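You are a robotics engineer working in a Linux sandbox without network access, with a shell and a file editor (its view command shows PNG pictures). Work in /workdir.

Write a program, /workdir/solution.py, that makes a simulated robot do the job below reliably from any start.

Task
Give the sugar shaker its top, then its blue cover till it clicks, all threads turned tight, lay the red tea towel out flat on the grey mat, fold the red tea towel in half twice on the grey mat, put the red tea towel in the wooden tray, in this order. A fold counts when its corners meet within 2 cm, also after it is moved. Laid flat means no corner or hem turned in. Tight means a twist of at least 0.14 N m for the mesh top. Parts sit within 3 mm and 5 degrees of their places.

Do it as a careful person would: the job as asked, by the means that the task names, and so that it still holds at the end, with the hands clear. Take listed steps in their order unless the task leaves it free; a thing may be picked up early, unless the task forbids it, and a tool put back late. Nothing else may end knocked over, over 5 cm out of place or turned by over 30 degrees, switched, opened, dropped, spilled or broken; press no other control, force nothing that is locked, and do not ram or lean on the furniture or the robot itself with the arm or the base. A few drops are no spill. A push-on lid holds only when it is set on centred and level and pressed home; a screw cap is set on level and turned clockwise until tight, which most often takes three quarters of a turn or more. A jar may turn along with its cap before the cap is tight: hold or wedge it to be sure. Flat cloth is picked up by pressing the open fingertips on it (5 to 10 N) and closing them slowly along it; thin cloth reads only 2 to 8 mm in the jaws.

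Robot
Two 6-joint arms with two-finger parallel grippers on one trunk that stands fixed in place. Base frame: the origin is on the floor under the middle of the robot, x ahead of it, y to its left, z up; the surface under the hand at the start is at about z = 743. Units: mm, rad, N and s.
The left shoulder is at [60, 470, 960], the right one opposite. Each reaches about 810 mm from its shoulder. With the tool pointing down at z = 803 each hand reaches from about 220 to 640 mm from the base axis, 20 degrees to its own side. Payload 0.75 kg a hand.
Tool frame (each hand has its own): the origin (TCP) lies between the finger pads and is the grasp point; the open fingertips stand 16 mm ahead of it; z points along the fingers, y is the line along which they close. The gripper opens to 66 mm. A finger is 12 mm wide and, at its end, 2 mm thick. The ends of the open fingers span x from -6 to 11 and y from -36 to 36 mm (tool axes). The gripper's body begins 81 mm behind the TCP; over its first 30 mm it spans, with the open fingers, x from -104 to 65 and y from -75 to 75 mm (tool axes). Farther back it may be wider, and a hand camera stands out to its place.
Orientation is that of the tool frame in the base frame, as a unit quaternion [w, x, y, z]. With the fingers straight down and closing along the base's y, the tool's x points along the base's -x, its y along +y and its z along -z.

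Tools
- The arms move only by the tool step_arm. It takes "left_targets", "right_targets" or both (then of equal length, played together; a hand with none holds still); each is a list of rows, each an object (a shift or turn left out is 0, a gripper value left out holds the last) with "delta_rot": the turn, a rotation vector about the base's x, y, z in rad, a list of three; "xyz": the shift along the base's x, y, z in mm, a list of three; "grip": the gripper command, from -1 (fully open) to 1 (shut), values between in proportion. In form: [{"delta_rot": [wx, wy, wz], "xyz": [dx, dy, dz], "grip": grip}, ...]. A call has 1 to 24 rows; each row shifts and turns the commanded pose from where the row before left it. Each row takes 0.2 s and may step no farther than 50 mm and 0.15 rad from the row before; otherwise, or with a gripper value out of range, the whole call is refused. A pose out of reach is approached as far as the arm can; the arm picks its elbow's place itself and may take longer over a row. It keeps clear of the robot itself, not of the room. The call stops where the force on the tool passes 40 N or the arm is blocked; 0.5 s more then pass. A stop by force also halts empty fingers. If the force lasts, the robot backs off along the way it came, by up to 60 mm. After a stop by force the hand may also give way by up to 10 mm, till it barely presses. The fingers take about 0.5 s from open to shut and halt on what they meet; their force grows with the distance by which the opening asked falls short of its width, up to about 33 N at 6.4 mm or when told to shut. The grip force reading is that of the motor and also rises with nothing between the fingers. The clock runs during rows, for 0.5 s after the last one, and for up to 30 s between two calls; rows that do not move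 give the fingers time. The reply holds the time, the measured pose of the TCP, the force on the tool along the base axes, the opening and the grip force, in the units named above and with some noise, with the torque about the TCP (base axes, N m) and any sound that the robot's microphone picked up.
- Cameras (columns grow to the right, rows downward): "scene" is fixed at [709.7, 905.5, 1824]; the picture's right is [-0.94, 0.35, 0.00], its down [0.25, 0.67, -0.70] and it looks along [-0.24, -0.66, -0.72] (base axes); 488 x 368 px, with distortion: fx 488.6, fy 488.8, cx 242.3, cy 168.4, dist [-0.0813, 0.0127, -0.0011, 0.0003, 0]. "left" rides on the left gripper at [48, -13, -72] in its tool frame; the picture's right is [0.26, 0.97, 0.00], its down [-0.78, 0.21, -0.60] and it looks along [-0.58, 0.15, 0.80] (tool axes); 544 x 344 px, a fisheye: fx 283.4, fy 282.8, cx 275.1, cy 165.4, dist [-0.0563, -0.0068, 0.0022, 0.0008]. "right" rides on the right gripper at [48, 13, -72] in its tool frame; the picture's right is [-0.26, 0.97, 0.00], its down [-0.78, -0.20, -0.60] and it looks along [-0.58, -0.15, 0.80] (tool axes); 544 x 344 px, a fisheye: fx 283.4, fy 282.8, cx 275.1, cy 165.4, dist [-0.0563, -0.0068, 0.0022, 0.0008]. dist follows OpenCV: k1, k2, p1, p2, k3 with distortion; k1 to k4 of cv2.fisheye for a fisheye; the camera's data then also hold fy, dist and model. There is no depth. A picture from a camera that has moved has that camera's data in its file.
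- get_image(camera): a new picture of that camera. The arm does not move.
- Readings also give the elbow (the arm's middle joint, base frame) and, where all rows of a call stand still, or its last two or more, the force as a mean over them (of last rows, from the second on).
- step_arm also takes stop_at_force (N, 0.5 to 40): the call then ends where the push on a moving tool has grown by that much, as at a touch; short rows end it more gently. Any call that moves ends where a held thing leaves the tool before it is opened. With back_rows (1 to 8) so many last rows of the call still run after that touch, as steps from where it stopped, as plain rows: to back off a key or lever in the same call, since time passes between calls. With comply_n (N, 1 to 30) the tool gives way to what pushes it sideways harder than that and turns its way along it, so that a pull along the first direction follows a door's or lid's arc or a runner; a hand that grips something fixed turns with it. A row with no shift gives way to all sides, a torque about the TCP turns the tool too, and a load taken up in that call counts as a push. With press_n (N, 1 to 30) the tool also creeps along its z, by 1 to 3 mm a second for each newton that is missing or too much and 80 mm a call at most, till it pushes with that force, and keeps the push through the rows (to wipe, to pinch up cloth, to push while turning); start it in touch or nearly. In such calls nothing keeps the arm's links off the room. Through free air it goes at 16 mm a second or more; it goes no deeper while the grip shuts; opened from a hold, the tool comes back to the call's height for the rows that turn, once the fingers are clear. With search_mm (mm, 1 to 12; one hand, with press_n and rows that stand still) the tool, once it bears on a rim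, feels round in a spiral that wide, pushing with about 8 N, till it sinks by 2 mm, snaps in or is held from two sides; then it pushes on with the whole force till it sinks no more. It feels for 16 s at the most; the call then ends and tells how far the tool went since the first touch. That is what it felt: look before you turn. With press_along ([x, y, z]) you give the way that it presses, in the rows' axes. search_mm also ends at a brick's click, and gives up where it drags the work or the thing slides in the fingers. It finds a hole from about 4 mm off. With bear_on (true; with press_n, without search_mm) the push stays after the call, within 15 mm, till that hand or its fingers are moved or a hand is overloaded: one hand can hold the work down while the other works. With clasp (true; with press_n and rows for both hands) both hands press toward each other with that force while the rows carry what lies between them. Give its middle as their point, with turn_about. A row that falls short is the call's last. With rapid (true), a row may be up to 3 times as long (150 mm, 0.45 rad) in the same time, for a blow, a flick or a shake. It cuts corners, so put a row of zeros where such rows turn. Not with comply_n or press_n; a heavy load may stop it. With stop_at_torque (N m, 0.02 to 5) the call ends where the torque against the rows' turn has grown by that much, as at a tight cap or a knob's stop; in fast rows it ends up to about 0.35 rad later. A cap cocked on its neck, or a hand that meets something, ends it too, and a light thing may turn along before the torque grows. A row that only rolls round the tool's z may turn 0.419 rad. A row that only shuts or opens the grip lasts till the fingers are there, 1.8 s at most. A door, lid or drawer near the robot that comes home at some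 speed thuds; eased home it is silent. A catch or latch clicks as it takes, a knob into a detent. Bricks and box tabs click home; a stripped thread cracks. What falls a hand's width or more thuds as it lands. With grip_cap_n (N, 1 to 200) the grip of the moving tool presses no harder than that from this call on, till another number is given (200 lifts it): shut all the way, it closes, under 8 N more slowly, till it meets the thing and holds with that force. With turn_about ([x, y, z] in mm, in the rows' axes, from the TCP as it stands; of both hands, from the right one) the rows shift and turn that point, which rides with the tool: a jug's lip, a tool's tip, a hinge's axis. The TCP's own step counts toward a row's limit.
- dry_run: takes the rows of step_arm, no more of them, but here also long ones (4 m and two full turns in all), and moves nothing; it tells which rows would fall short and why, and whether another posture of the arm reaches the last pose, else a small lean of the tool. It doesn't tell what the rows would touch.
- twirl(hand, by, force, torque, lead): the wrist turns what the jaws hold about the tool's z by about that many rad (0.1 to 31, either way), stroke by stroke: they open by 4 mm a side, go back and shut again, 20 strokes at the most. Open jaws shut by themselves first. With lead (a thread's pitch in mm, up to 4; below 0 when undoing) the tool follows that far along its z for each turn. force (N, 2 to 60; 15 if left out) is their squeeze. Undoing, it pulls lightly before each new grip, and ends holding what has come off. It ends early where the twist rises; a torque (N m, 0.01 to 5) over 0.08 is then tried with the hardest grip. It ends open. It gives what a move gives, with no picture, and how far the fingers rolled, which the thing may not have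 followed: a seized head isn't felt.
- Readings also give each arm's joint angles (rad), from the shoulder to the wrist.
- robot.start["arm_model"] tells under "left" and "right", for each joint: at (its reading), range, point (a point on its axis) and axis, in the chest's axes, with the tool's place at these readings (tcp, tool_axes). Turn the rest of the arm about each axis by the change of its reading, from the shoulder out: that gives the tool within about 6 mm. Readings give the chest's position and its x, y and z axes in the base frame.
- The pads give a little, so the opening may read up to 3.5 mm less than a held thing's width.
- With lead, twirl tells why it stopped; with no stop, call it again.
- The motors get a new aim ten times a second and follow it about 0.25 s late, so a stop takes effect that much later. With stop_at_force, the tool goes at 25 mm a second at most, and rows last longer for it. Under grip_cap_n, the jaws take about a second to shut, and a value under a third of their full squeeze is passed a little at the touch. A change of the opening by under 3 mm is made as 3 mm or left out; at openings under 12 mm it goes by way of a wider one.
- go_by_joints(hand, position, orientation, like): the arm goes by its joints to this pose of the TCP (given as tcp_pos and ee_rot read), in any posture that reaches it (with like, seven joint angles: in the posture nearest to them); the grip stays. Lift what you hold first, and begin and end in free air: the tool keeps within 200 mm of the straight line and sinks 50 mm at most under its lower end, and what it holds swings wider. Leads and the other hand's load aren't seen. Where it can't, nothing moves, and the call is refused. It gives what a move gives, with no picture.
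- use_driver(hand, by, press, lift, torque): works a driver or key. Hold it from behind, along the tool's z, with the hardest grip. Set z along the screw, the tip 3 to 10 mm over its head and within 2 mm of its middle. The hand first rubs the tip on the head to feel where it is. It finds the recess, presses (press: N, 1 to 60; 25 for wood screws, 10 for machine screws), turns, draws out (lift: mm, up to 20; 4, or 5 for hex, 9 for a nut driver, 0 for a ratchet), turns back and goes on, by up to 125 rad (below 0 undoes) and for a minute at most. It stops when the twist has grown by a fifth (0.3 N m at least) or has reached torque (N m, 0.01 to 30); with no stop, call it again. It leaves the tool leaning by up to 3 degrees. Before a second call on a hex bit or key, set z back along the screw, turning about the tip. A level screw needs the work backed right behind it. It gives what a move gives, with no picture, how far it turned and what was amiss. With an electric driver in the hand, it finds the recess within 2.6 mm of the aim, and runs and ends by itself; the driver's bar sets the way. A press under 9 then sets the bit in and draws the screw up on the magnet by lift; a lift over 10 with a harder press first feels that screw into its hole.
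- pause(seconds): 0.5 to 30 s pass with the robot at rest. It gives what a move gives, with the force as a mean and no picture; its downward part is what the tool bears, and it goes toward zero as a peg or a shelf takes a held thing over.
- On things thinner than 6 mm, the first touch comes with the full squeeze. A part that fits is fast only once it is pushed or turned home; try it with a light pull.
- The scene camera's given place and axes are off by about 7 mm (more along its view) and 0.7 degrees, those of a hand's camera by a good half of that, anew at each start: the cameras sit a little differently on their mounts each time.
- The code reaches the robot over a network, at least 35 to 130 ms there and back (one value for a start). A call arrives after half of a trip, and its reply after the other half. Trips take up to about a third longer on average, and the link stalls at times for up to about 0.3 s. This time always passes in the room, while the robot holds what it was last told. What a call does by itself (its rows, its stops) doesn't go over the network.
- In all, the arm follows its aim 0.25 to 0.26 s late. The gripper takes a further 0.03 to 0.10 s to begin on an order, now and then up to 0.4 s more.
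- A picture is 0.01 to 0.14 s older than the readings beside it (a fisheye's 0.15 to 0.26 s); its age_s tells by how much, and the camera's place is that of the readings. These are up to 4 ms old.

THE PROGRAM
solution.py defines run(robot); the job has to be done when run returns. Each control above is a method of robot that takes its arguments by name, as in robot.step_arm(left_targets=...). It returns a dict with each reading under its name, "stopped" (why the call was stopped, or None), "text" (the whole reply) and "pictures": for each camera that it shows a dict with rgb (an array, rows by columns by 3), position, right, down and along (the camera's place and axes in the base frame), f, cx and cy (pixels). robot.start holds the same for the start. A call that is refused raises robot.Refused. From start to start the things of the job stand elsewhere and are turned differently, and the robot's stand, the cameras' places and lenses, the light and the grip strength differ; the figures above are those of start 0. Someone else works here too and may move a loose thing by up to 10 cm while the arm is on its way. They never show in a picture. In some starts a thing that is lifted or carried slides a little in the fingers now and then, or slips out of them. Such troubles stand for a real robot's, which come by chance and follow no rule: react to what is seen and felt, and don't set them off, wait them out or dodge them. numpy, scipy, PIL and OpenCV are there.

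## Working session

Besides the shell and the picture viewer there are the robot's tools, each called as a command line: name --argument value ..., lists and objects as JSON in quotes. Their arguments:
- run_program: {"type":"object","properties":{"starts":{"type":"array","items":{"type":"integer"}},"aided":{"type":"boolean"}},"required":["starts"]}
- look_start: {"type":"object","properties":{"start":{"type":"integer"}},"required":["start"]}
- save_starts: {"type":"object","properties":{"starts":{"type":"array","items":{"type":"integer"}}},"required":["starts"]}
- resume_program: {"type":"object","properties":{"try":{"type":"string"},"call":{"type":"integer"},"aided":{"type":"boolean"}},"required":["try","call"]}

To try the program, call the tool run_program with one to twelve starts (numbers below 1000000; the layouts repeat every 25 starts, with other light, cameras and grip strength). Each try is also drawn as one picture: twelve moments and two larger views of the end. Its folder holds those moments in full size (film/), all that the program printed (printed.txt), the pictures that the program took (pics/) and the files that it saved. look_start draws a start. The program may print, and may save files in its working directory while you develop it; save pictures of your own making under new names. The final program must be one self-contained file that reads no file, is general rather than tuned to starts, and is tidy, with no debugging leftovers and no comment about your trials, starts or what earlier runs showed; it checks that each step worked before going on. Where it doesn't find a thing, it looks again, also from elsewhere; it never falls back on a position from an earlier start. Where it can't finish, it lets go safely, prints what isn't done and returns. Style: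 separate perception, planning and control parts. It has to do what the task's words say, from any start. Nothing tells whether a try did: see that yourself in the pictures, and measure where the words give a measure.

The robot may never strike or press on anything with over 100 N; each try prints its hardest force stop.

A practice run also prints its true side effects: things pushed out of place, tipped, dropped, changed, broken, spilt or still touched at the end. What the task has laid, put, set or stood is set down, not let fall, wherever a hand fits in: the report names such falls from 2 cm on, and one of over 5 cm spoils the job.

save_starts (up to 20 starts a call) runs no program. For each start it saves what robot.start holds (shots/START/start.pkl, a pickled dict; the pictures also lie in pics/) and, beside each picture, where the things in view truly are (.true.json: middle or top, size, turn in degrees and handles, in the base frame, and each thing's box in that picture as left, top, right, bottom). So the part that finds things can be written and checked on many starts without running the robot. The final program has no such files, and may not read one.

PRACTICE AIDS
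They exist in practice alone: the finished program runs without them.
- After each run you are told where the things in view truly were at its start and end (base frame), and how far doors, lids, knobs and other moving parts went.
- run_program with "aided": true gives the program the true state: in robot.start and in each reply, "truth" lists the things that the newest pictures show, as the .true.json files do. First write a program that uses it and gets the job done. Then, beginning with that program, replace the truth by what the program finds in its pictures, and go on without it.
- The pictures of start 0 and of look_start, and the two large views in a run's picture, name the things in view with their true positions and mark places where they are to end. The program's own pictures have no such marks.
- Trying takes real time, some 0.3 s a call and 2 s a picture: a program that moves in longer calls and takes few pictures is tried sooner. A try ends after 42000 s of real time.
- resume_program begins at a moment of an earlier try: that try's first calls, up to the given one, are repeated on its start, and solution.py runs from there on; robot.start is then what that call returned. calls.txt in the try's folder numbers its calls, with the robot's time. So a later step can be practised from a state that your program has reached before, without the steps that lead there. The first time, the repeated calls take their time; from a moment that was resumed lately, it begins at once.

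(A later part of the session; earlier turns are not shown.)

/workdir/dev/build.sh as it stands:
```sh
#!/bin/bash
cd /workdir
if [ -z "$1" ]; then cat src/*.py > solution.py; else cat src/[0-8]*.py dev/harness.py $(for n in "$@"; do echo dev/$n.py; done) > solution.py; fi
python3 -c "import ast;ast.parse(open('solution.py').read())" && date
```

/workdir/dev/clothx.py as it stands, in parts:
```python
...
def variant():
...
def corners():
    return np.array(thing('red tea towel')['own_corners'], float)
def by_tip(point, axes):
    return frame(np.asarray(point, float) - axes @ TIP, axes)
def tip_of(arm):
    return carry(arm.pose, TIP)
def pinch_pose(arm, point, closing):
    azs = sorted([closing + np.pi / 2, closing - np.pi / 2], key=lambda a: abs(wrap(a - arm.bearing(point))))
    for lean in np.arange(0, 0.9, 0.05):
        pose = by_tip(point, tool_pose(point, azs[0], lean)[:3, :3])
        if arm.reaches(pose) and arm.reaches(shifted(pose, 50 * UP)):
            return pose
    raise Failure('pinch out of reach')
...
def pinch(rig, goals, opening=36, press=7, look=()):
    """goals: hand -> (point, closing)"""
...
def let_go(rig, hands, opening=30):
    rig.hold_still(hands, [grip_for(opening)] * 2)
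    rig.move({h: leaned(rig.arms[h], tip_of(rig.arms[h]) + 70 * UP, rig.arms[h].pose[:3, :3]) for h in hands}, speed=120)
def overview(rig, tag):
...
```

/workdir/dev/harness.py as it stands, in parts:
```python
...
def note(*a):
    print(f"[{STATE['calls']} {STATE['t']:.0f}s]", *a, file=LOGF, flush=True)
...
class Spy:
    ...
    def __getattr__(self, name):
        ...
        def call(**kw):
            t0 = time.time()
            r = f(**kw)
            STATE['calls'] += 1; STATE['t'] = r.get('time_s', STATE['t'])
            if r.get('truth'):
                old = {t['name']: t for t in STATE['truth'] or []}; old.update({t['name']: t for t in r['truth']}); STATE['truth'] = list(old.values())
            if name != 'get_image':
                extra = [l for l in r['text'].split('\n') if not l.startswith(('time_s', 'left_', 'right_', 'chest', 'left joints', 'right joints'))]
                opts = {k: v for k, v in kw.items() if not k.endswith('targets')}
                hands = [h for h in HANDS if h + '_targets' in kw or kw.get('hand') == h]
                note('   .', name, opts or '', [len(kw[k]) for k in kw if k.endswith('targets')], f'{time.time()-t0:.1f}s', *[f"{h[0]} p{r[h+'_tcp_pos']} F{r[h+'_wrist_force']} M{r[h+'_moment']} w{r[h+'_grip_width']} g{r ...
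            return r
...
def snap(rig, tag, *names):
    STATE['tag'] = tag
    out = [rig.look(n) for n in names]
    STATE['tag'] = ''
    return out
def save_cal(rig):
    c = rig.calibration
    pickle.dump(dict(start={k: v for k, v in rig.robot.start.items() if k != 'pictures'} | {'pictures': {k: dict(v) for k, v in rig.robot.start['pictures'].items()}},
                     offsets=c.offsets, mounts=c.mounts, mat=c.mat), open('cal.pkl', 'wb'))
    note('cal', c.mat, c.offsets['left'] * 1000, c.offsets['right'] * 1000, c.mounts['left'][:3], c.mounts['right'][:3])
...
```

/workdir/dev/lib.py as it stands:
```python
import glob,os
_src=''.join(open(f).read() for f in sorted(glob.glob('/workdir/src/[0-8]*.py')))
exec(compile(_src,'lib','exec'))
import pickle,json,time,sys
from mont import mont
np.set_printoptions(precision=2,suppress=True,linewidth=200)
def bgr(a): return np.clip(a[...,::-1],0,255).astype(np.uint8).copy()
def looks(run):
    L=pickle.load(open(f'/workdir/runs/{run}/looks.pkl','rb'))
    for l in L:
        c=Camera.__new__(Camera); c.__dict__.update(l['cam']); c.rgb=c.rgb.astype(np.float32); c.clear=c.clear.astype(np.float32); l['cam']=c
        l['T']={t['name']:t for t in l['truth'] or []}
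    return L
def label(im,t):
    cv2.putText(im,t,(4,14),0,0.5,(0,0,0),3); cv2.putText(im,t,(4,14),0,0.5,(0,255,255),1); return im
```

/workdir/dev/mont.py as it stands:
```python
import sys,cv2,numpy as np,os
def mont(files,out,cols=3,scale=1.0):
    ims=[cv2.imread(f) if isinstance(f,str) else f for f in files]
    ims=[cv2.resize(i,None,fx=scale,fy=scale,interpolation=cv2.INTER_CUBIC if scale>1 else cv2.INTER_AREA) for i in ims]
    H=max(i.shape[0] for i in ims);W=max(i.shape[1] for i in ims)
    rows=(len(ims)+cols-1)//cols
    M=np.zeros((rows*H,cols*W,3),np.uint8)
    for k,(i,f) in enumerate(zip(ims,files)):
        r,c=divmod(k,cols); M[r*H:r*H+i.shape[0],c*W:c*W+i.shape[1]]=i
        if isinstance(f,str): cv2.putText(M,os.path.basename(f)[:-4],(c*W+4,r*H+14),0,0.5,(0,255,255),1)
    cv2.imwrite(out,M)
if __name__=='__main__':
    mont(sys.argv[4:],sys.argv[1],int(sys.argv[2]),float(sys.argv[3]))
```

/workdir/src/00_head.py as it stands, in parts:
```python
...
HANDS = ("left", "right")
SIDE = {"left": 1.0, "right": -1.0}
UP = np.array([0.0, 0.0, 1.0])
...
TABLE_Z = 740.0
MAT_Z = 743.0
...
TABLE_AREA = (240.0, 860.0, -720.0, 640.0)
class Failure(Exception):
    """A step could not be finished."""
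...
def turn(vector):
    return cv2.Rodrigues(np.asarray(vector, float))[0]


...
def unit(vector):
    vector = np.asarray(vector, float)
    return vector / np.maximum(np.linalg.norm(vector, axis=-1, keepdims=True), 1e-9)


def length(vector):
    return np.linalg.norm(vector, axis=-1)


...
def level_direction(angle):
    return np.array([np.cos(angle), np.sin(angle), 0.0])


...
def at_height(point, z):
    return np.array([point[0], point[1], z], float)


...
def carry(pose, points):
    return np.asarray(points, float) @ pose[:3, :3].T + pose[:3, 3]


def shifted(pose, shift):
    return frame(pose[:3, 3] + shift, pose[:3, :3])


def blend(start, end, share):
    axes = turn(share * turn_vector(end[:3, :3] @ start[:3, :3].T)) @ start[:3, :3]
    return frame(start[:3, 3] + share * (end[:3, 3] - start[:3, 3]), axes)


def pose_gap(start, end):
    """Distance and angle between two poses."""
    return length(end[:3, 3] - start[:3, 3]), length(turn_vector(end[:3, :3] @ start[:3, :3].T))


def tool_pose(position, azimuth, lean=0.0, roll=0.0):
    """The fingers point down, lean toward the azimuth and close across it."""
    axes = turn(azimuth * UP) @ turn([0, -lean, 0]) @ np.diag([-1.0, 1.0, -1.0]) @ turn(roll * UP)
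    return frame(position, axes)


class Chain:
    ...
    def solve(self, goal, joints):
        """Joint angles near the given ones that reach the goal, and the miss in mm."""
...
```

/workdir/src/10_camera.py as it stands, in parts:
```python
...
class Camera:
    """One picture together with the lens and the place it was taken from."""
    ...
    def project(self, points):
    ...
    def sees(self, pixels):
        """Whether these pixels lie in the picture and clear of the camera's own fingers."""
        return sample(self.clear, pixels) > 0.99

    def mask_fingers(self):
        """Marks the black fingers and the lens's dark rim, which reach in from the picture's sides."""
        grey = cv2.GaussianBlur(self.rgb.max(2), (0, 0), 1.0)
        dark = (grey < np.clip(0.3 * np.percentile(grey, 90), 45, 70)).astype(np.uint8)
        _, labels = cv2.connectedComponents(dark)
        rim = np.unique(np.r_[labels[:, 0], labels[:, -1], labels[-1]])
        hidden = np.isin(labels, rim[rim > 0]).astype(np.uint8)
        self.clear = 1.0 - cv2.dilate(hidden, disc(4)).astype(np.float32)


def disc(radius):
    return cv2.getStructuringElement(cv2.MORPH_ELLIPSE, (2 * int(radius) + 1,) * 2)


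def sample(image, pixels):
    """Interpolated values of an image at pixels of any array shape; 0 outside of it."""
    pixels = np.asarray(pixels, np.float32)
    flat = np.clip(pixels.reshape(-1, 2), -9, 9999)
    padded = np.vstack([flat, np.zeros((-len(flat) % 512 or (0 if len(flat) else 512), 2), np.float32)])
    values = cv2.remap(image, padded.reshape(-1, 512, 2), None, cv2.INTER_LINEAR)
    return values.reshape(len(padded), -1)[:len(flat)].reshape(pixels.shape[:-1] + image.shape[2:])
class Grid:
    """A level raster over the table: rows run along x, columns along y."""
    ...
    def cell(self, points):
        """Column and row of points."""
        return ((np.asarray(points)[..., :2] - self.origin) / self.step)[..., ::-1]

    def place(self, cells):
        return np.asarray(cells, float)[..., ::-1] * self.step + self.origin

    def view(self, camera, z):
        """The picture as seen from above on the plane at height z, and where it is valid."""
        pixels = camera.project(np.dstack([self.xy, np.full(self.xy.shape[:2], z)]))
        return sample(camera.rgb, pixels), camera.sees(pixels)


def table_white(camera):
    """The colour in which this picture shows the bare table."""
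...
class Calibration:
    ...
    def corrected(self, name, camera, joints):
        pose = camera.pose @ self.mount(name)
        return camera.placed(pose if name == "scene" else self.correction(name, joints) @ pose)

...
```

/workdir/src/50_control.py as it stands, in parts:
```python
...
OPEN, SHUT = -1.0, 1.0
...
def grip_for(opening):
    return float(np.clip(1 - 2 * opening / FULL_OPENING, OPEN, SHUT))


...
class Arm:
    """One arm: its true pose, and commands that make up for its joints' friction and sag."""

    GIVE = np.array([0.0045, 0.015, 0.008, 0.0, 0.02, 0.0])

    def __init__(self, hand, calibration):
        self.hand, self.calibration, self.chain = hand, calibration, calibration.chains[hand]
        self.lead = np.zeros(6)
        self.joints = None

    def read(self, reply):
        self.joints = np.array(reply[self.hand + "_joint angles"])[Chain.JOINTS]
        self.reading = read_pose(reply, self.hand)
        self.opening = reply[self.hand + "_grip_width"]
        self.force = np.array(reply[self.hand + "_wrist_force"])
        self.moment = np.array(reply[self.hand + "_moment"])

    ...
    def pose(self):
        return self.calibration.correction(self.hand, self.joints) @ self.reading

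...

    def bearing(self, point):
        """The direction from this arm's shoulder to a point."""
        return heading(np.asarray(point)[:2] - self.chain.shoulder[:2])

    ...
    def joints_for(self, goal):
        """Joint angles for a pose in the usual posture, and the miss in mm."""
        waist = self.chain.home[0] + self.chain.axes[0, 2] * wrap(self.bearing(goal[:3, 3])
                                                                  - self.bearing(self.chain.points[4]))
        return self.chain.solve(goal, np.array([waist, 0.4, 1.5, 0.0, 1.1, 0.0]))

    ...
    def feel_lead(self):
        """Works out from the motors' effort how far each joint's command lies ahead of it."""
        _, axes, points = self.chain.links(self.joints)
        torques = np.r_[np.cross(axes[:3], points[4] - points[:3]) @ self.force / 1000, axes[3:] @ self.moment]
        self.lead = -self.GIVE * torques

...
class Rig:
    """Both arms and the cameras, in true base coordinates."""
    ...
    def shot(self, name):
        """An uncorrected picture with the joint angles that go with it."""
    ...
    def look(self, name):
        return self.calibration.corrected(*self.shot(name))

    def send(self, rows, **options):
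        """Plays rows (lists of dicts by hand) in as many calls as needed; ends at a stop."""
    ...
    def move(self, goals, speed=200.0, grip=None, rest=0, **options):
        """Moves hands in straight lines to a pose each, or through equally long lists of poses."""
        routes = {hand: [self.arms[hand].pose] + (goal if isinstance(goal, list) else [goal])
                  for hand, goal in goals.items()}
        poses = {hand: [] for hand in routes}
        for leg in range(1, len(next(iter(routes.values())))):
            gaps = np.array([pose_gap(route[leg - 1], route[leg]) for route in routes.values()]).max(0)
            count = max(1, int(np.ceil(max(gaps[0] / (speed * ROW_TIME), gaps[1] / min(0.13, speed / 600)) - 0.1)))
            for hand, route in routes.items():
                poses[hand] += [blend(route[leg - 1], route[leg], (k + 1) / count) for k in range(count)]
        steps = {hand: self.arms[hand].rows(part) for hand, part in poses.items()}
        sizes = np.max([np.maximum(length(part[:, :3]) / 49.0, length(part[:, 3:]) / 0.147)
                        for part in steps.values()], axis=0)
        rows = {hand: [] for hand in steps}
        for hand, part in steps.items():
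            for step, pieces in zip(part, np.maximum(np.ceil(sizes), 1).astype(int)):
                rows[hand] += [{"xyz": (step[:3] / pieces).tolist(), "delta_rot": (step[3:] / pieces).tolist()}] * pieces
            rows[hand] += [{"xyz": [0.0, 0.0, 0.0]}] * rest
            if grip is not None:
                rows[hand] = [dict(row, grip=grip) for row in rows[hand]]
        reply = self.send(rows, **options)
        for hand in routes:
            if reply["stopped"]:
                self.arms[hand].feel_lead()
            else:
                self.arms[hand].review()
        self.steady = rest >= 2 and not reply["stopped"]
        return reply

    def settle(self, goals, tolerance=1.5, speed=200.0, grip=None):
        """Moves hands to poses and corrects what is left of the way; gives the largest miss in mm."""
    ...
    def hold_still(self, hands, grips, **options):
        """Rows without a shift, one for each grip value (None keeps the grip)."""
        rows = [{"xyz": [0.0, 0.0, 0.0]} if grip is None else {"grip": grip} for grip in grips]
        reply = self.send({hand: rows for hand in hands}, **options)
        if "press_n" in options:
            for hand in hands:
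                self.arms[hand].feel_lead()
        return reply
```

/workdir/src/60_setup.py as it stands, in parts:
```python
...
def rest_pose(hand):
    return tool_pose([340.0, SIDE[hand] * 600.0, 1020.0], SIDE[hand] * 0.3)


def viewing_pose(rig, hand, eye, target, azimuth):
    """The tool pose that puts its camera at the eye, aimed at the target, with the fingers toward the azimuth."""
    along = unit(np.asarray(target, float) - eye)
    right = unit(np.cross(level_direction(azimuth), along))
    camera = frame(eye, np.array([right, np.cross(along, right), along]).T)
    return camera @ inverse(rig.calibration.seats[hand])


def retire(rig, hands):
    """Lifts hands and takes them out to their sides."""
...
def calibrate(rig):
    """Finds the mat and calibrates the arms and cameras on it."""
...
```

View /workdir/view/a.png

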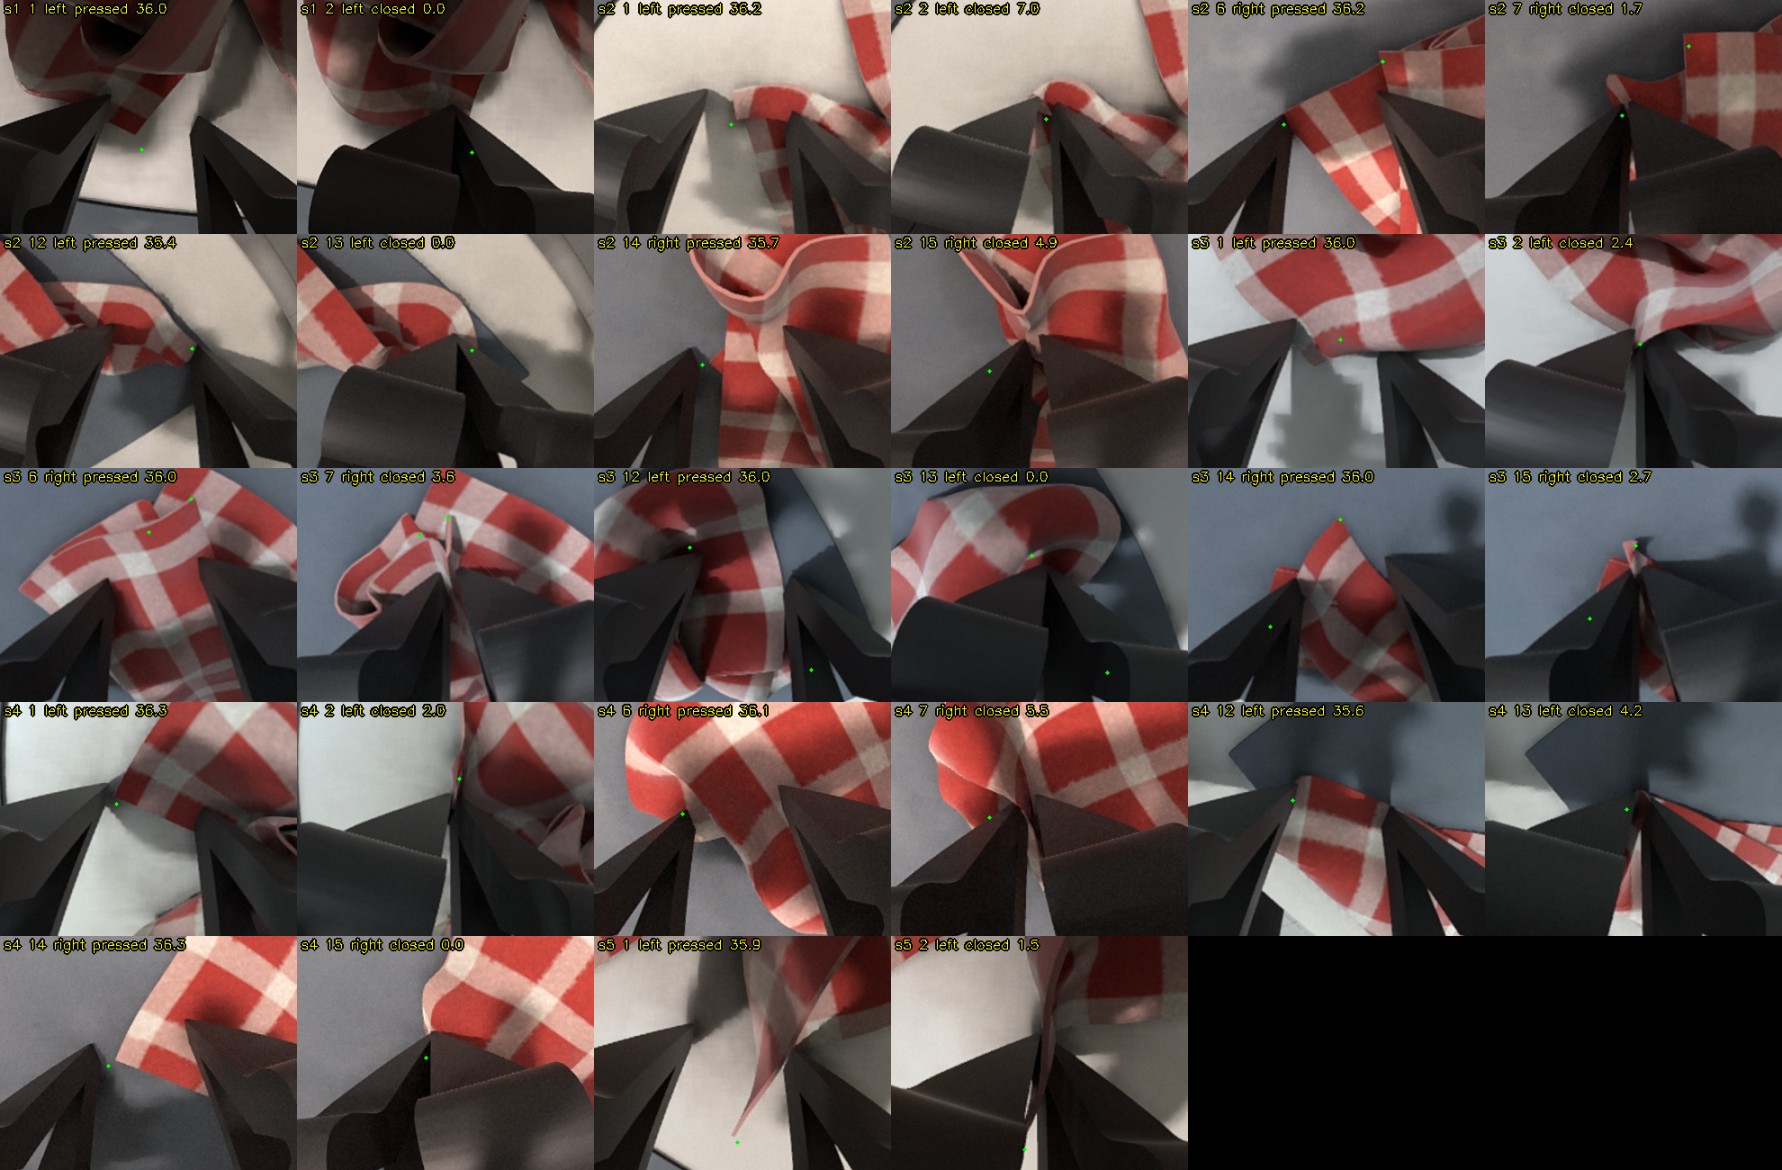

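```bash
cd /workdir/dev && cat > c1.py <<'EOF'
from lib import *
rows=[];ims=[]
for s in range(40):
    st=pickle.load(open(f'/workdir/shots/{s}/start.pkl','rb'))
    T={t['name']:t for t in json.load(open(f'/workdir/shots/{s}/pics/000_scene.true.json'))['things']}
    out=[]
    for name in ('scene','left'):
        c=Camera(st['pictures'][name])
        if name!='scene': c.mask_fingers()
        m=np.array(T['grey mat']['top'])
        def col(ctr,h,z):
            g=Grid((ctr[0]-h,ctr[0]+h,ctr[1]-h,ctr[1]+h),3); v,ok=g.view(c,z); return v[ok]
        ch=lambda v:np.stack([np.log((v[...,0]+4)/(v[...,1]+4)),np.log((v[...,1]+4)/(v[...,2]+4))],-1)
        mv=col(m,140,743); mv=mv[mv.mean(1)>np.percentile(mv.mean(1),50)] if len(mv) else mv
        if not len(mv): continue
        mc=np.median(mv,0); w=table_white(c)
        o=f"{name} mat {mc.round()} {ch(mc)} white {w.round()} d{ch(w)-ch(mc)}"
        if name=='scene':
            tv=ch(col(T['red tea towel']['centre'],50,775))-ch(mc); o+=f" tow a{np.percentile(tv[:,0],[10,50,90])} b{np.percentile(tv[:,1],[10,50,90])}"
            if 'wooden tray' in T: o+=f" wood {np.median(ch(col(T['wooden tray']['centre'],80,745)),0)-ch(mc)}"
        out.append(o)
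    if s<16: print(s,*out,sep='\n   ')
EOF
python3 c1.py
```

```text
0
   scene mat [108. 119. 131.] [-0.09 -0.1 ] white [235. 241. 243.] d[0.07 0.09] tow a[0.26 0.46 0.99] b[0.1  0.13 0.18] wood [0.26 0.37]
   left mat [106. 114. 123.] [-0.07 -0.08] white [196. 193. 190.] d[0.08 0.09]
1
   scene mat [111. 120. 129.] [-0.08 -0.07] white [248. 246. 240.] d[0.09 0.09] tow a[0.29 0.43 0.7 ] b[0.11 0.12 0.14] wood [0.28 0.42]
   left mat [254. 247. 236.] [0.03 0.05] white [246. 234. 223.] d[0.02 0.  ]
2
   scene mat [105. 109. 114.] [-0.04 -0.04] white [237. 227. 214.] d[0.08 0.09] tow a[0.28 0.39 0.63] b[0.1  0.12 0.14] wood [0.28 0.42]
3
   scene mat [119. 128. 141.] [-0.08 -0.09] white [250. 253. 254.] d[0.06 0.09] tow a[0.25 0.43 0.87] b[0.1  0.12 0.17] wood [0.23 0.34]
4
   scene mat [111. 114. 117.] [-0.03 -0.03] white [249. 235. 219.] d[0.08 0.09] tow a[0.29 0.4  0.68] b[0.1  0.12 0.15] wood [0.28 0.42]
   left mat [116. 129. 139.] [-0.11 -0.07] white [216. 225. 223.] d[0.07 0.08]
5
   scene mat [137. 141. 147.] [-0.03 -0.04] white [255. 255. 255.] d[0.03 0.04] tow a[0.24 0.47 0.9 ] b[0.1  0.13 0.18] wood [0.2  0.35]
6
   scene mat [110. 115. 121.] [-0.04 -0.05] white [232. 228. 225.] d[0.05 0.07] tow a[0.23 0.42 0.88] b[0.09 0.12 0.17] wood [0.23 0.34]
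   left mat [125. 134. 142.] [-0.07 -0.06] white [233. 230. 223.] d[0.08 0.09]
7
   scene mat [111. 120. 131.] [-0.08 -0.08] white [248. 246. 244.] d[0.08 0.09] tow a[0.28 0.41 0.78] b[0.1  0.12 0.15] wood [0.27 0.42]
   left mat [116. 125. 135.] [-0.07 -0.07] white [229. 226. 221.] d[0.08 0.1 ]
8
   scene mat [119. 128. 139.] [-0.07 -0.08] white [243. 252. 253.] d[0.04 0.07] tow a[0.27 0.39 0.58] b[0.1  0.11 0.12] wood [0.23 0.38]
9
   scene mat [115. 123. 129.] [-0.07 -0.05] white [235. 231. 226.] d[0.09 0.07] tow a[0.26 0.43 0.84] b[0.09 0.12 0.16] wood [0.24 0.35]
10
   scene mat [102. 106. 108.] [-0.04 -0.02] white [237. 225. 207.] d[0.09 0.1 ] tow a[0.29 0.41 0.71] b[0.1  0.12 0.16] wood [0.28 0.44]
   left mat [124. 126. 127.] [-0.01 -0.01] white [236. 221. 202.] d[0.07 0.09]
11
   scene mat [131. 139. 147.] [-0.06 -0.05] white [255. 255. 254.] d[0.06 0.05] tow a[0.24 0.44 0.86] b[0.09 0.12 0.17] wood [0.22 0.35]
12
   scene mat [ 99. 105. 116.] [-0.06 -0.1 ] white [235. 228. 226.] d[0.09 0.11] tow a[0.29 0.39 0.6 ] b[0.1  0.11 0.13] wood [0.28 0.43]
   left mat [114. 122. 136.] [-0.07 -0.11] white [242. 239. 243.] d[0.08 0.09]
13
   scene mat [ 95. 102. 120.] [-0.07 -0.15] white [219. 214. 220.] d[0.1  0.12] tow a[0.29 0.41 0.63] b[0.1  0.12 0.13] wood [0.29 0.44]
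   left mat [130. 144. 166.] [-0.1  -0.14] white [247. 250. 254.] d[0.09 0.12]
14
   scene mat [105. 115. 127.] [-0.1  -0.09] white [241. 242. 241.] d[0.09 0.1 ] tow a[0.29 0.39 0.62] b[0.1  0.11 0.12] wood [0.28 0.41]
15
   scene mat [113. 114. 118.] [-0.01 -0.04] white [244. 231. 219.] d[0.06 0.09] tow a[0.27 0.4  0.67] b[0.1  0.11 0.13] wood [0.26 0.41]
   left mat [120. 123. 133.] [-0.03 -0.07] white [236. 227. 221.] d[0.07 0.1 ]
```

```bash
cd /workdir && python3 - <<'EOF'
import re
p='src/10_camera.py'; s=open(p).read()
s=s.replace('''        self.clear = 1.0 - cv2.dilate(hidden, disc(4)).astype(np.float32)
''','''        self.clear = 1.0 - cv2.dilate(hidden, disc(4)).astype(np.float32)

    def mask_balls(self, centres, radii):
        """Marks what these balls hide."""
        self.clear = self.clear.copy()
        for centre, radius in zip(centres, radii):
            sight = centre - self.position
            if sight @ self.pose[:3, 2] > 0.2 * length(sight):
                across = unit(np.cross(sight, [0.01, 0.02, 1.0]))
                ring = [turn(unit(sight) * angle) @ across for angle in np.arange(0, 6.2, 0.52)]
                pixels = np.clip(self.project(centre + radius * np.array(ring)), -3000, 3000)
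                cv2.fillPoly(self.clear, [pixels.astype(np.int32)], 0.0)
''')
s=s.replace('"""Whether these pixels lie in the picture and clear of the camera\'s own fingers."""','"""Whether these pixels lie in the picture and are not hidden by the robot."""')
open(p,'w').write(s)
p='src/50_control.py'; s=open(p).read()
s=s.replace('''    def bearing(self, point):''','''    def balls(self):
        """Centres and radii of balls that together enclose the arm."""
        joints = self.chain.links(self.joints + self.calibration.offsets[self.hand])[2]
        links = np.vstack([np.linspace(joints[1], joints[2], 7), np.linspace(joints[2], joints[4], 7)])
        return (np.vstack([links, carry(self.pose, self.HAND_BALLS[:, :3])]),
                np.r_[np.full(7, 65.0), np.full(7, 50.0), self.HAND_BALLS[:, 3]])

    def bearing(self, point):''')
s=s.replace('''    GIVE = np.array([0.0045, 0.015, 0.008, 0.0, 0.02, 0.0])
''','''    GIVE = np.array([0.0045, 0.015, 0.008, 0.0, 0.02, 0.0])
    HAND_BALLS = np.array([[0, 25, -5, 28], [0, -25, -5, 28], [0, 35, -45, 38], [0, -35, -45, 38], [0, 45, -95, 48],
                           [0, -45, -95, 48], [-75, 0, -105, 52], [50, 0, -85, 42], [0, 0, -150, 60]], float)
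''')
s=s.replace('''        return self.calibration.corrected(*self.shot(name))
''','''        camera = self.calibration.corrected(*self.shot(name))
        for hand in HANDS:
            if hand != name:
                camera.mask_balls(*self.arms[hand].balls())
        return camera
''')
s=s.replace('''                self.arms[hand].feel_lead()
        return reply
''','''                self.arms[hand].lead = np.zeros(6)
        return reply
''') if False else s
old='''        if "press_n" in options:
            for hand in hands:
                self.arms[hand].feel_lead()
'''
assert old in s
s=s.replace(old,'''        if "press_n" in options:
            for hand in hands:
                self.arms[hand].lead = np.zeros(6)
''')
open(p,'w').write(s)
p='dev/harness.py'; s=open(p).read()
s=s.replace("hands = [h for h in HANDS if h + '_targets' in kw or kw.get('hand') == h]","hands = [h for h in HANDS if h + '_targets' in kw or kw.get('hand') == h or name == 'pause']")
open(p,'w').write(s)
EOF
cat > src/20_cloth_vision.py <<'EOF'

# ======================================================================================
# Perception: the towel
# ======================================================================================

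def redness(camera):
    """How far each pixel's hue lies toward the towel's red; about 0 for the table, the mat and the wood."""
    red, green, blue = np.log(cv2.GaussianBlur(camera.rgb, (0, 0), 0.7) + 10.0).transpose(2, 0, 1)
    hue = red + blue - 2 * green
    plain = (np.abs(hue) < 0.09) & (green > np.log(80.0))
    hue = hue - (np.median(hue[plain]) if plain.any() else 0.0)
    return np.where((red > green + 0.05) & (red > np.log(45.0)), hue, 0.0).astype(np.float32)


class ClothMap:
    """The towel's footprint: the cells that all pictures which show them show as cloth."""

    STEP = 2.0

    def __init__(self, cameras, z=MAT_Z + 2):
        self.grid = Grid(TABLE_AREA, self.STEP)
        points = np.dstack([self.grid.xy, np.full(self.grid.xy.shape[:2], z)])
        self.seen, bare = np.zeros((2,) + points.shape[:2], bool)
        for camera in cameras:
            pixels = camera.project(points)
            valid = camera.sees(pixels)
            red = cv2.morphologyEx((sample(redness(camera), pixels) > 0.1).astype(np.uint8), cv2.MORPH_OPEN, disc(1))
            cloth = cv2.morphologyEx(red | ~valid, cv2.MORPH_CLOSE, disc(5))
            self.seen |= valid
            bare |= valid & (cloth == 0)
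        cloth = cv2.morphologyEx((self.seen & ~bare).astype(np.uint8), cv2.MORPH_OPEN, disc(2))
        contours = cv2.findContours(cloth, cv2.RETR_EXTERNAL, cv2.CHAIN_APPROX_NONE)[0]
        contour = max(contours, key=cv2.contourArea, default=np.zeros((0, 1, 2), np.int32))
        self.mask = np.zeros_like(cloth)
        if len(contour):
            cv2.drawContours(self.mask, [contour], 0, 1, -1)
        self.outline = self.grid.place(contour[:, 0])
        self.area = self.mask.sum() * self.STEP ** 2
        self.depths = cv2.distanceTransform(self.mask, cv2.DIST_L2, 5) * self.STEP

    def depth(self, points):
        """How far inside the footprint these points lie."""
        return sample(self.depths, self.grid.cell(points))
EOF
cat > dev/c2.py <<'EOF'
from lib import *
def mosaic(cams,m,area=(240,720,-420,560),z=745):
    g=Grid(area,1.0); out=np.zeros(g.xy.shape[:2]+(3,),np.float32)
    for c in cams[::-1]:
        v,ok=g.view(c,z); out[ok]=v[ok]
    im=bgr(out)
    if len(m.outline): cv2.polylines(im,[g.cell(m.outline).round().astype(np.int32)],True,(0,255,255),1)
    return im,g
if __name__=='__main__':
    ims=[]
    for s in (0,2,3,4):
        L=looks(f'007_start{s}')
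        for tag in ('start','tail','triangle'):
            cams=[l['cam'] for l in L if l['tag']==tag and (l['name']!='scene' or tag=='start')]
            t=time.time(); m=ClothMap(cams); im,g=mosaic(cams,m)
            for u in g.cell(np.array([l for l in L if l['tag']==tag][0]['T']['red tea towel']['own_corners'])): cv2.circle(im,tuple(u.astype(int)),3,(0,255,0),-1)
            ims.append(label(im,f'{s} {tag} {m.area:.0f} {time.time()-t:.2f}'))
    mont(ims,'/workdir/view/a.png',3,0.65)
EOF
cd dev && python3 c2.py
```

```text
(no output)
```

View /workdir/view/a.png

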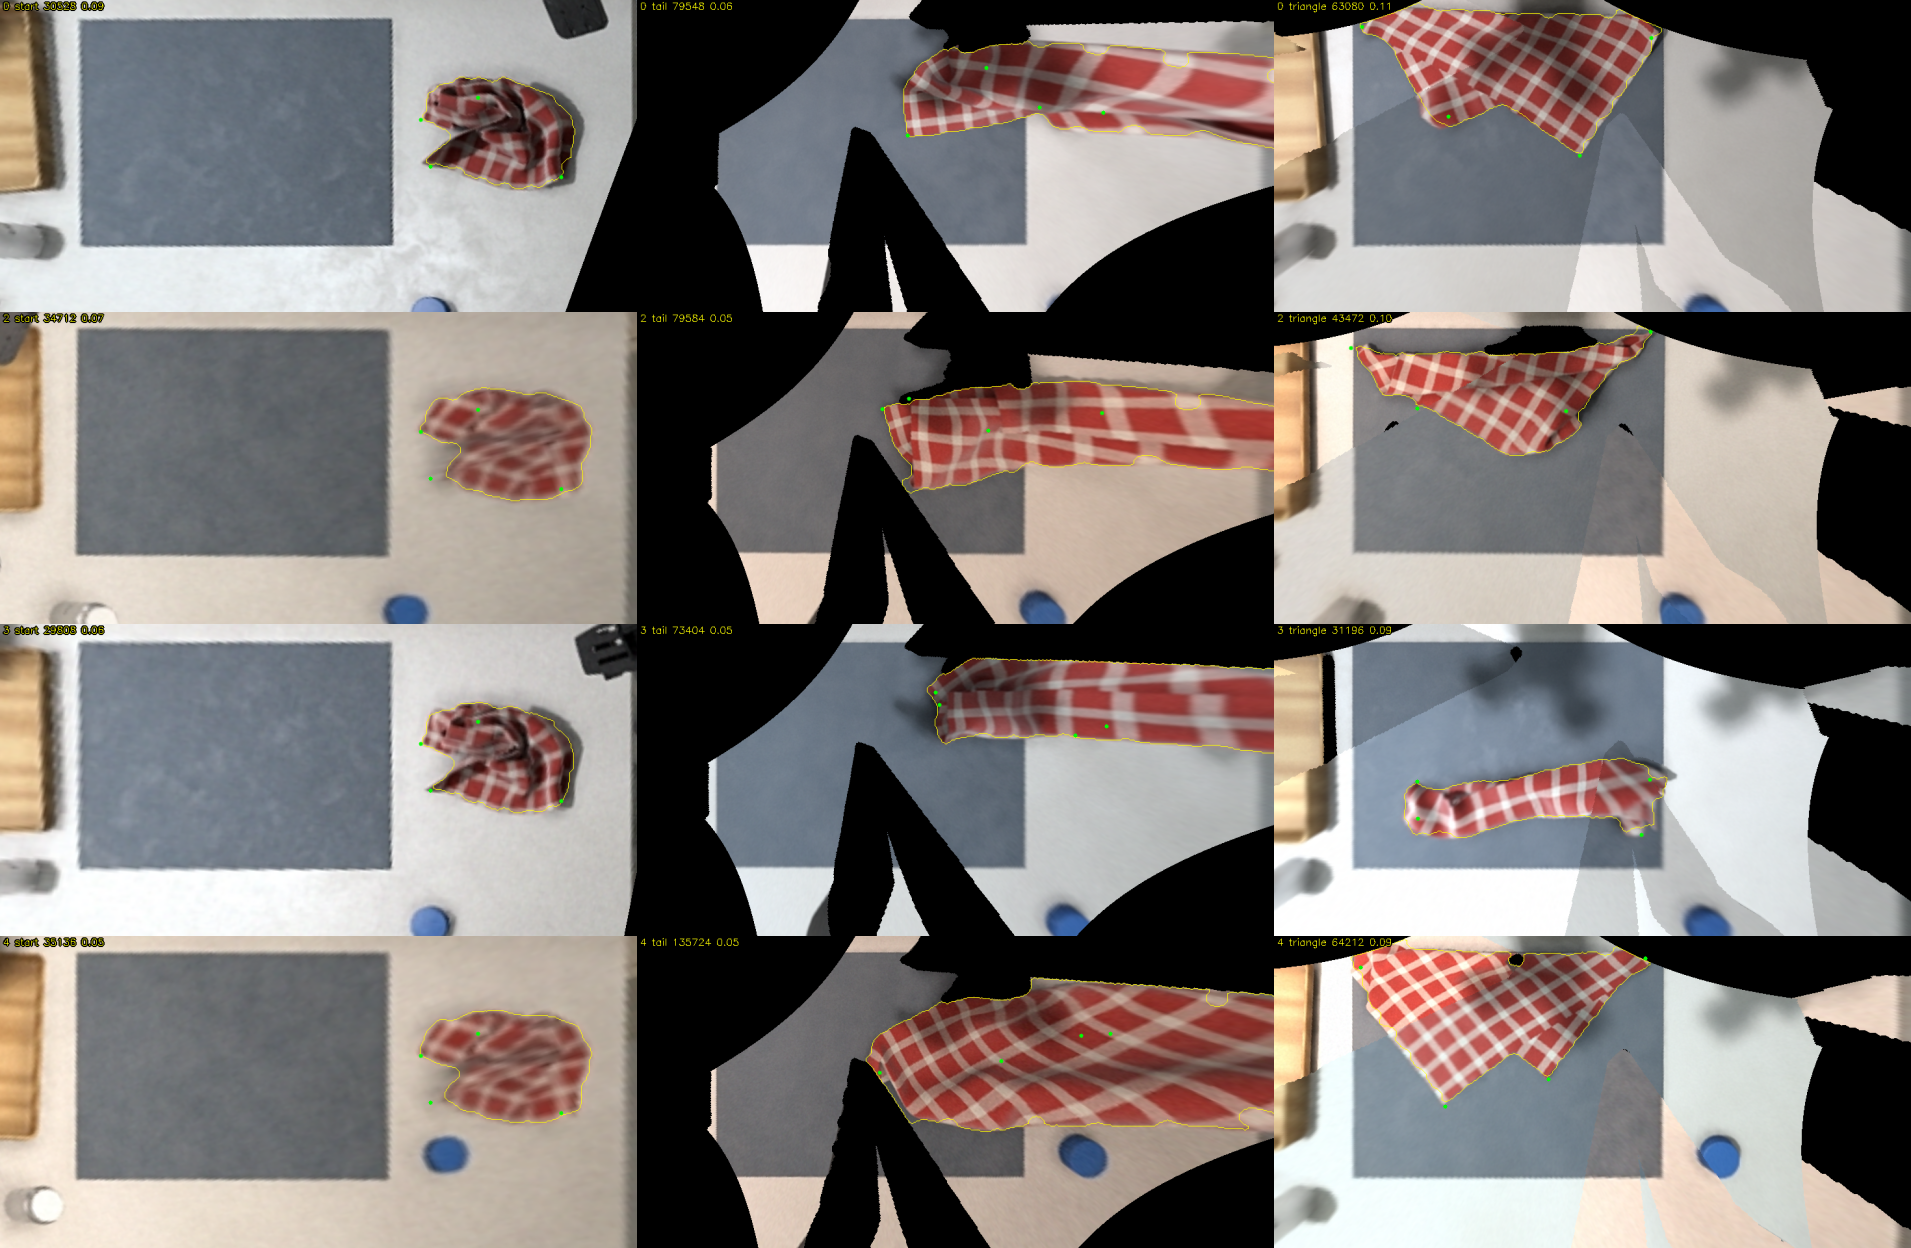

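```bash
cd /workdir/dev && cat > k1.py <<'EOF'
from lib import *
class R: start=pickle.load(open('/workdir/shots/0/start.pkl','rb'))
rig=Rig(R)
print(rig.arms['left'].chain.limits)
def walk(hand,poses):
    a=rig.arms[hand]; q=a.joints_for(poses[0])[0]
    for p0,p1 in zip(poses,poses[1:]):
        worst=0;mp=9;ms=0
        n=int(max(pose_gap(p0,p1)[0]/40,pose_gap(p0,p1)[1]/0.13))+1
        for k in range(1,n+1):
            q2,m=a.chain.solve(blend(p0,p1,k/n),q); worst=max(worst,m); ms=max(ms,abs(q2-q).max()); q=q2; mp=min(mp,q[4])
        print(hand,p1[:3,3],q,'miss %.1f minpitch %.2f maxstep %.2f'%(worst,mp,ms),'elbow',a.chain.links(q)[2][2].round())
if __name__=='__main__':
  for hand in ('right',):
    s=SIDE[hand]; az=-s*np.pi/2
    walk(hand,[rest_pose(hand),tool_pose([380,s*250,950],az,0.3),tool_pose([330,s*220,900],az+s*0.35,1.0),tool_pose([470,s*220,900],az-s*0.35,1.0),tool_pose([400,s*100,860],az,1.45),tool_pose([400,0,860],az,1.45),tool_pose([340,-s*50,860],az,1.45),tool_pose([470,s*50,1050],az,1.45),
      tool_pose([400,s*200,1100],az,1.3),tool_pose([400,0,1310],az,1.3),tool_pose([400,s*220,1100],az,1.3),tool_pose([560,s*220,1000],az,1.0),tool_pose([300,s*220,760],az,0.7),tool_pose([300,s*220,900],0,0)])
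EOF
python3 k1.py
```

```text
[[-3.05 -1.82  0.03 -3.05 -1.83 -3.05]
 [ 3.05  1.22  3.11  3.05  2.2   3.05]]
right [ 380. -250.  950.] [ 0.47  0.07  1.89  0.31  1.06 -1.24] miss 0.0 minpitch 1.06 maxstep 0.09 elbow [ 132. -434. 1255.]
right [ 330. -220.  900.] [ 0.41  0.02  2.54  1.87  0.69 -2.47] miss 0.0 minpitch 0.63 maxstep 0.36 elbow [ 121. -444. 1258.]
right [ 470. -220.  900.] [ 0.2   0.62  1.51  1.01  1.39 -2.13] miss 0.0 minpitch 0.79 maxstep 0.23 elbow [ 279. -427. 1169.]
right [ 400. -100.  860.] [ 0.47  0.71  1.95  1.94  1.25 -2.69] miss 0.0 minpitch 1.22 maxstep 0.21 elbow [ 274. -362. 1149.]
right [400.   0. 860.] [ 0.67  0.8   1.7   2.07  1.09 -2.59] miss 0.0 minpitch 1.09 maxstep 0.09 elbow [ 261. -309. 1126.]
right [340.  50. 860.] [ 0.86  0.79  1.74  2.27  1.01 -2.68] miss 0.0 minpitch 1.01 maxstep 0.10 elbow [ 227. -278. 1130.]
right [ 470.  -50. 1050.] [ 0.5   0.49  1.51  1.67  1.07 -1.99] miss 0.0 minpitch 1.00 maxstep 0.11 elbow [ 229. -378. 1197.]
right [ 400. -200. 1100.] [ 0.22  0.03  1.9   1.39  1.27 -1.87] miss 0.0 minpitch 1.10 maxstep 0.11 elbow [ 126. -455. 1258.]
right [ 400.    0. 1310.] [ 0.69  0.45  0.55  0.93  1.19 -0.78] miss 0.0 minpitch 1.09 maxstep 0.36 elbow [ 203. -353. 1203.]
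right [ 400. -220. 1100.] [ 0.17  0.01  1.92  1.37  1.32 -1.88] miss 0.0 minpitch 1.10 maxstep 0.37 elbow [ 123. -459. 1259.]
right [ 560. -220. 1000.] [ 0.16  0.58  1.22  1.03  1.31 -1.69] miss 0.0 minpitch 1.29 maxstep 0.18 elbow [ 272. -435. 1178.]
right [ 300. -220.  760.] [ 0.47  0.46  2.4   1.7   0.62 -2.71] miss 0.0 minpitch 0.62 maxstep 0.20 elbow [ 227. -385. 1202.]
right [ 300. -220.  900.] [0.81 0.1  2.01 0.   1.04 0.8 ] miss 0.0 minpitch 0.31 maxstep 0.49 elbow [ 121. -406. 1253.]
```

```bash
cd /workdir && cat >> src/20_cloth_vision.py <<'EOF'


def lowest_tip(camera, grip):
    """The line of sight to the lowest point of the towel that hangs from the grip, or None."""
    across = unit(np.cross(grip - camera.position, UP))
    drop, side = np.meshgrid(np.arange(0.0, grip[2] - MAT_Z, 1.5), np.arange(-180.0, 180.0, 1.5), indexing="ij")
    points = grip + side[..., None] * across - drop[..., None] * UP
    pixels = camera.project(points)
    valid = camera.sees(pixels)
    red = cv2.morphologyEx((valid & (sample(redness(camera), pixels) > 0.1)).astype(np.uint8), cv2.MORPH_OPEN, disc(1))
    count, labels, stats, _ = cv2.connectedComponentsWithStats(cv2.morphologyEx(red, cv2.MORPH_CLOSE, disc(6)))
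    if count < 2 or stats[1:, cv2.CC_STAT_AREA].max() < 300:
        return None
    rows, columns = np.nonzero(labels == 1 + stats[1:, cv2.CC_STAT_AREA].argmax())
    row, column = rows.max(), int(np.median(columns[rows >= rows.max() - 1]))
    if row + 5 > len(valid) or not valid[row:row + 5, max(column - 4, 0):column + 5].all():
        return None
    return camera.position, points[row, column]


def meeting_point(sights):
    """The point nearest to lines of sight, each given by the eye and a guess at the point."""
    normal, moment = np.zeros((3, 3)), np.zeros(3)
    for eye, guess in sights:
        ray = unit(guess - eye)
        weight = (np.eye(3) - 0.999 * np.outer(ray, ray)) / length(guess - eye) ** 2
        normal, moment = normal + weight, moment + weight @ guess
    return np.linalg.solve(normal, moment)
EOF
cat >> dev/clothx.py <<'EOF'
def facing(hand, point, lean, swing=0.0):
    return by_tip(point, tool_pose(point, -SIDE[hand] * (np.pi / 2 + swing), lean)[:3, :3])
def choose_pinch(cloth, arm, target, opening=44, margin=6, directions=None):
    offs = np.mgrid[-90:91:3, -90:91:3].reshape(2, -1).T
    centres = target[:2] + offs
    found = []
    for closing in (np.radians(np.arange(0, 180, 15)) if directions is None else directions):
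        d = level_direction(closing)[:2]; n = np.array([-d[1], d[0]])
        depth = np.min([cloth.depth(centres + a * d * opening / 2 + b * n * 5) for a in (-1, 0, 1) for b in (-1, 1)], 0)
        cost = length(offs) + 5 * np.clip(margin - depth, 0, None) + 200 * (depth < 1)
        k = cost.argmin(); found.append((cost[k], at_height(centres[k], MAT_Z + 2), closing))
    for cost, p, closing in sorted(found, key=lambda f: f[0]):
        try:
            pinch_pose(arm, p, closing); return p, closing
        except Failure: pass
    raise Failure('no pinch')
def look_down(rig, hand, target, height=200, tag='down'):
    arm = rig.arms[hand]; az = arm.bearing(target)
    eye = at_height(target, MAT_Z + height) - level_direction(az) * height * 0.45
    aim = at_height(target, MAT_Z) + level_direction(az) * height * 0.15
    rig.move({hand: viewing_pose(rig, hand, eye, aim, az)}, grip=OPEN, rest=3)
    return snap(rig, tag, hand)[0]
HANG = np.array([385.0, 0.0, 1320.0])
def other(hand): return HANDS[1 - HANDS.index(hand)]
def catch(rig, hand, inset=22):
    arm, grip, s = rig.arms[hand], tip_of(rig.arms[other(hand)]), SIDE[hand]
    sights, z = [], 930
    for dx in (-50, 70):
        rig.move({hand: facing(hand, [grip[0] + dx, grip[1] + s * 190, z], 1.1, dx / 260)}, grip=OPEN, rest=3)
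        sight = lowest_tip(snap(rig, 'tip', hand)[0], grip)
        if sight is not None:
            sights.append(sight); z = max(sight[1][2] + 10, 860)
    tip = meeting_point(sights); c = corners(); note('tip', tip, 'true', c[c[:, 2].argmin()], 'sorted z', np.sort(c[:, 2]))
    rig.move({hand: facing(hand, tip + [0, s * 85, inset + 12], 1.35)}, rest=3)
    sight = lowest_tip(snap(rig, 'tip3', hand)[0], at_height(tip, grip[2]))
    if sight is not None: sights.append(sight)
    tip = meeting_point(sights); c = corners(); note('tip', tip, 'true', c[c[:, 2].argmin()], len(sights))
    rig.settle({hand: facing(hand, tip + [0, -s * 15, inset - 3], 1.35)}, tolerance=4, speed=120)
    snap(rig, 'around', hand)
    rig.hold_still([hand], [SHUT]); note('caught', arm.opening, 'length', length(tip - grip))
    snap(rig, 'caught', hand); note('grips', *[length(corners() - tip_of(a)) for a in rig.arms.values()])
    return length(tip - grip)
def level(half, x, z, lean): return {h: facing(h, [x, SIDE[h] * half, z], lean) for h in HANDS}
def route(*stations): return {h: [s[h] for s in stations] for h in HANDS}
EOF
cat > dev/x3.py <<'EOF'
def experiment(robot):
    v = variant()
    rig = Rig(robot); calibrate(rig); save_cal(rig)
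    mat = at_height(rig.calibration.mat, MAT_Z)
    retire(rig, HANDS)
    scene = snap(rig, 'start', 'scene')[0]
    L, R = rig.arms['left'], rig.arms['right']
    middle = at_height(ClothMap([scene]).outline.mean(0), MAT_Z)
    cloth = ClothMap([scene, look_down(rig, 'left', middle, 260)])
    target = [middle, *corners()[1:]][v % 4]
    p, closing = choose_pinch(cloth, L, target)
    pinch(rig, {'left': (at_height(p, TABLE_Z + 2), closing)}, opening=44)
    rig.move({'left': [shifted(L.pose, 120 * UP), facing('left', at_height((p + HANG) / 2, 1150), 0.9), facing('left', HANG, 1.5)]}, speed=170, grip=SHUT)
    holder = 'left'
    for turn_ in range(4):
        ell = catch(rig, other(holder))
        if ell > 425 and turn_ > 0: break
        half = 0.35 * ell
        rig.move(level(half, HANG[0], 1120, 1.0), speed=170)
        rig.hold_still([holder], [OPEN])
        rig.move({holder: facing(holder, [HANG[0], SIDE[holder] * 300, 1120], 0.9)})
        holder = other(holder)
        rig.move({holder: facing(holder, HANG, 1.5), other(holder): facing(other(holder), [HANG[0] - 30, -SIDE[holder] * 260, 1000], 1.0)}, speed=170)
    half = (ell - 22) / 2 - 5
    rig.move(route(level(0.7 * half, HANG[0], 1100, 1.2), level(half, 430, 1080, 1.1)), speed=170)
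    snap(rig, 'diagonal', 'scene'); note('grips', *[length(corners() - tip_of(a)) for a in (L, R)], L.opening, R.opening)
    if v >= 4:
        row = lambda dz: {'xyz': [0, 0, dz]}
        rig.send({h: [row(45), row(-45), row(45), row(-45), row(0)] for h in HANDS})
        snap(rig, 'shaken', 'scene')
    rig.move(route(level(half, 540, 1010, 1.0), level(half, 500, 920, 0.9), level(half, 330, 780, 0.7), level(half, 300, 765, 0.7)), speed=170)
    note('openings', L.opening, R.opening)
    free = holder; kept = other(holder)
    rig.hold_still([free], [grip_for(30)])
    rig.move({free: [shifted(rig.arms[free].pose, [0, SIDE[free] * 30, 70]), tool_pose([330, SIDE[free] * 200, 930], rig.arms[free].bearing([330, SIDE[free] * 200]))]})
    cam = look_down(rig, free, np.array([440, SIDE[free] * 70.0]), 280, 'triangle'); snap(rig, 'triangle', 'scene')
    cloth = ClothMap([cam]); c = corners(); held = length(c - tip_of(rig.arms[kept])).argmin()
    k = {0: 3, 3: 0, 1: 2, 2: 1}[held]; note('held', held, 'take', k, length(c[k] - c[held]))
    p, closing = choose_pinch(cloth, rig.arms[free], c[k])
    pinch(rig, {free: (p, closing)}, opening=44, look=['own'])
    half = length(p - tip_of(rig.arms[kept])) / 2 - 5
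    rig.move({h: shifted(rig.arms[h].pose, 50 * UP) for h in HANDS}, speed=120, grip=SHUT)
    rig.move(route(level(half - 15, 400, 950, 0.7), level(half, 430, 1080, 1.0)), speed=170)
    snap(rig, 'edge', 'scene'); note('grips', *[length(corners() - tip_of(a)) for a in (L, R)], L.opening, R.opening, half)
    def over(x, z, lean): return {h: facing(h, mat + [x, SIDE[h] * half, z], lean) for h in HANDS}
    rig.move(route(over(140, 280, 1.0), over(110, 200, 0.9), over(-90, 30, 0.7), over(-130, 10, 0.7)), speed=170)
    let_go(rig, HANDS)
    overview(rig, 'flat')
EOF
dev/build.sh clothx x3
```

```text
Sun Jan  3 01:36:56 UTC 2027
```

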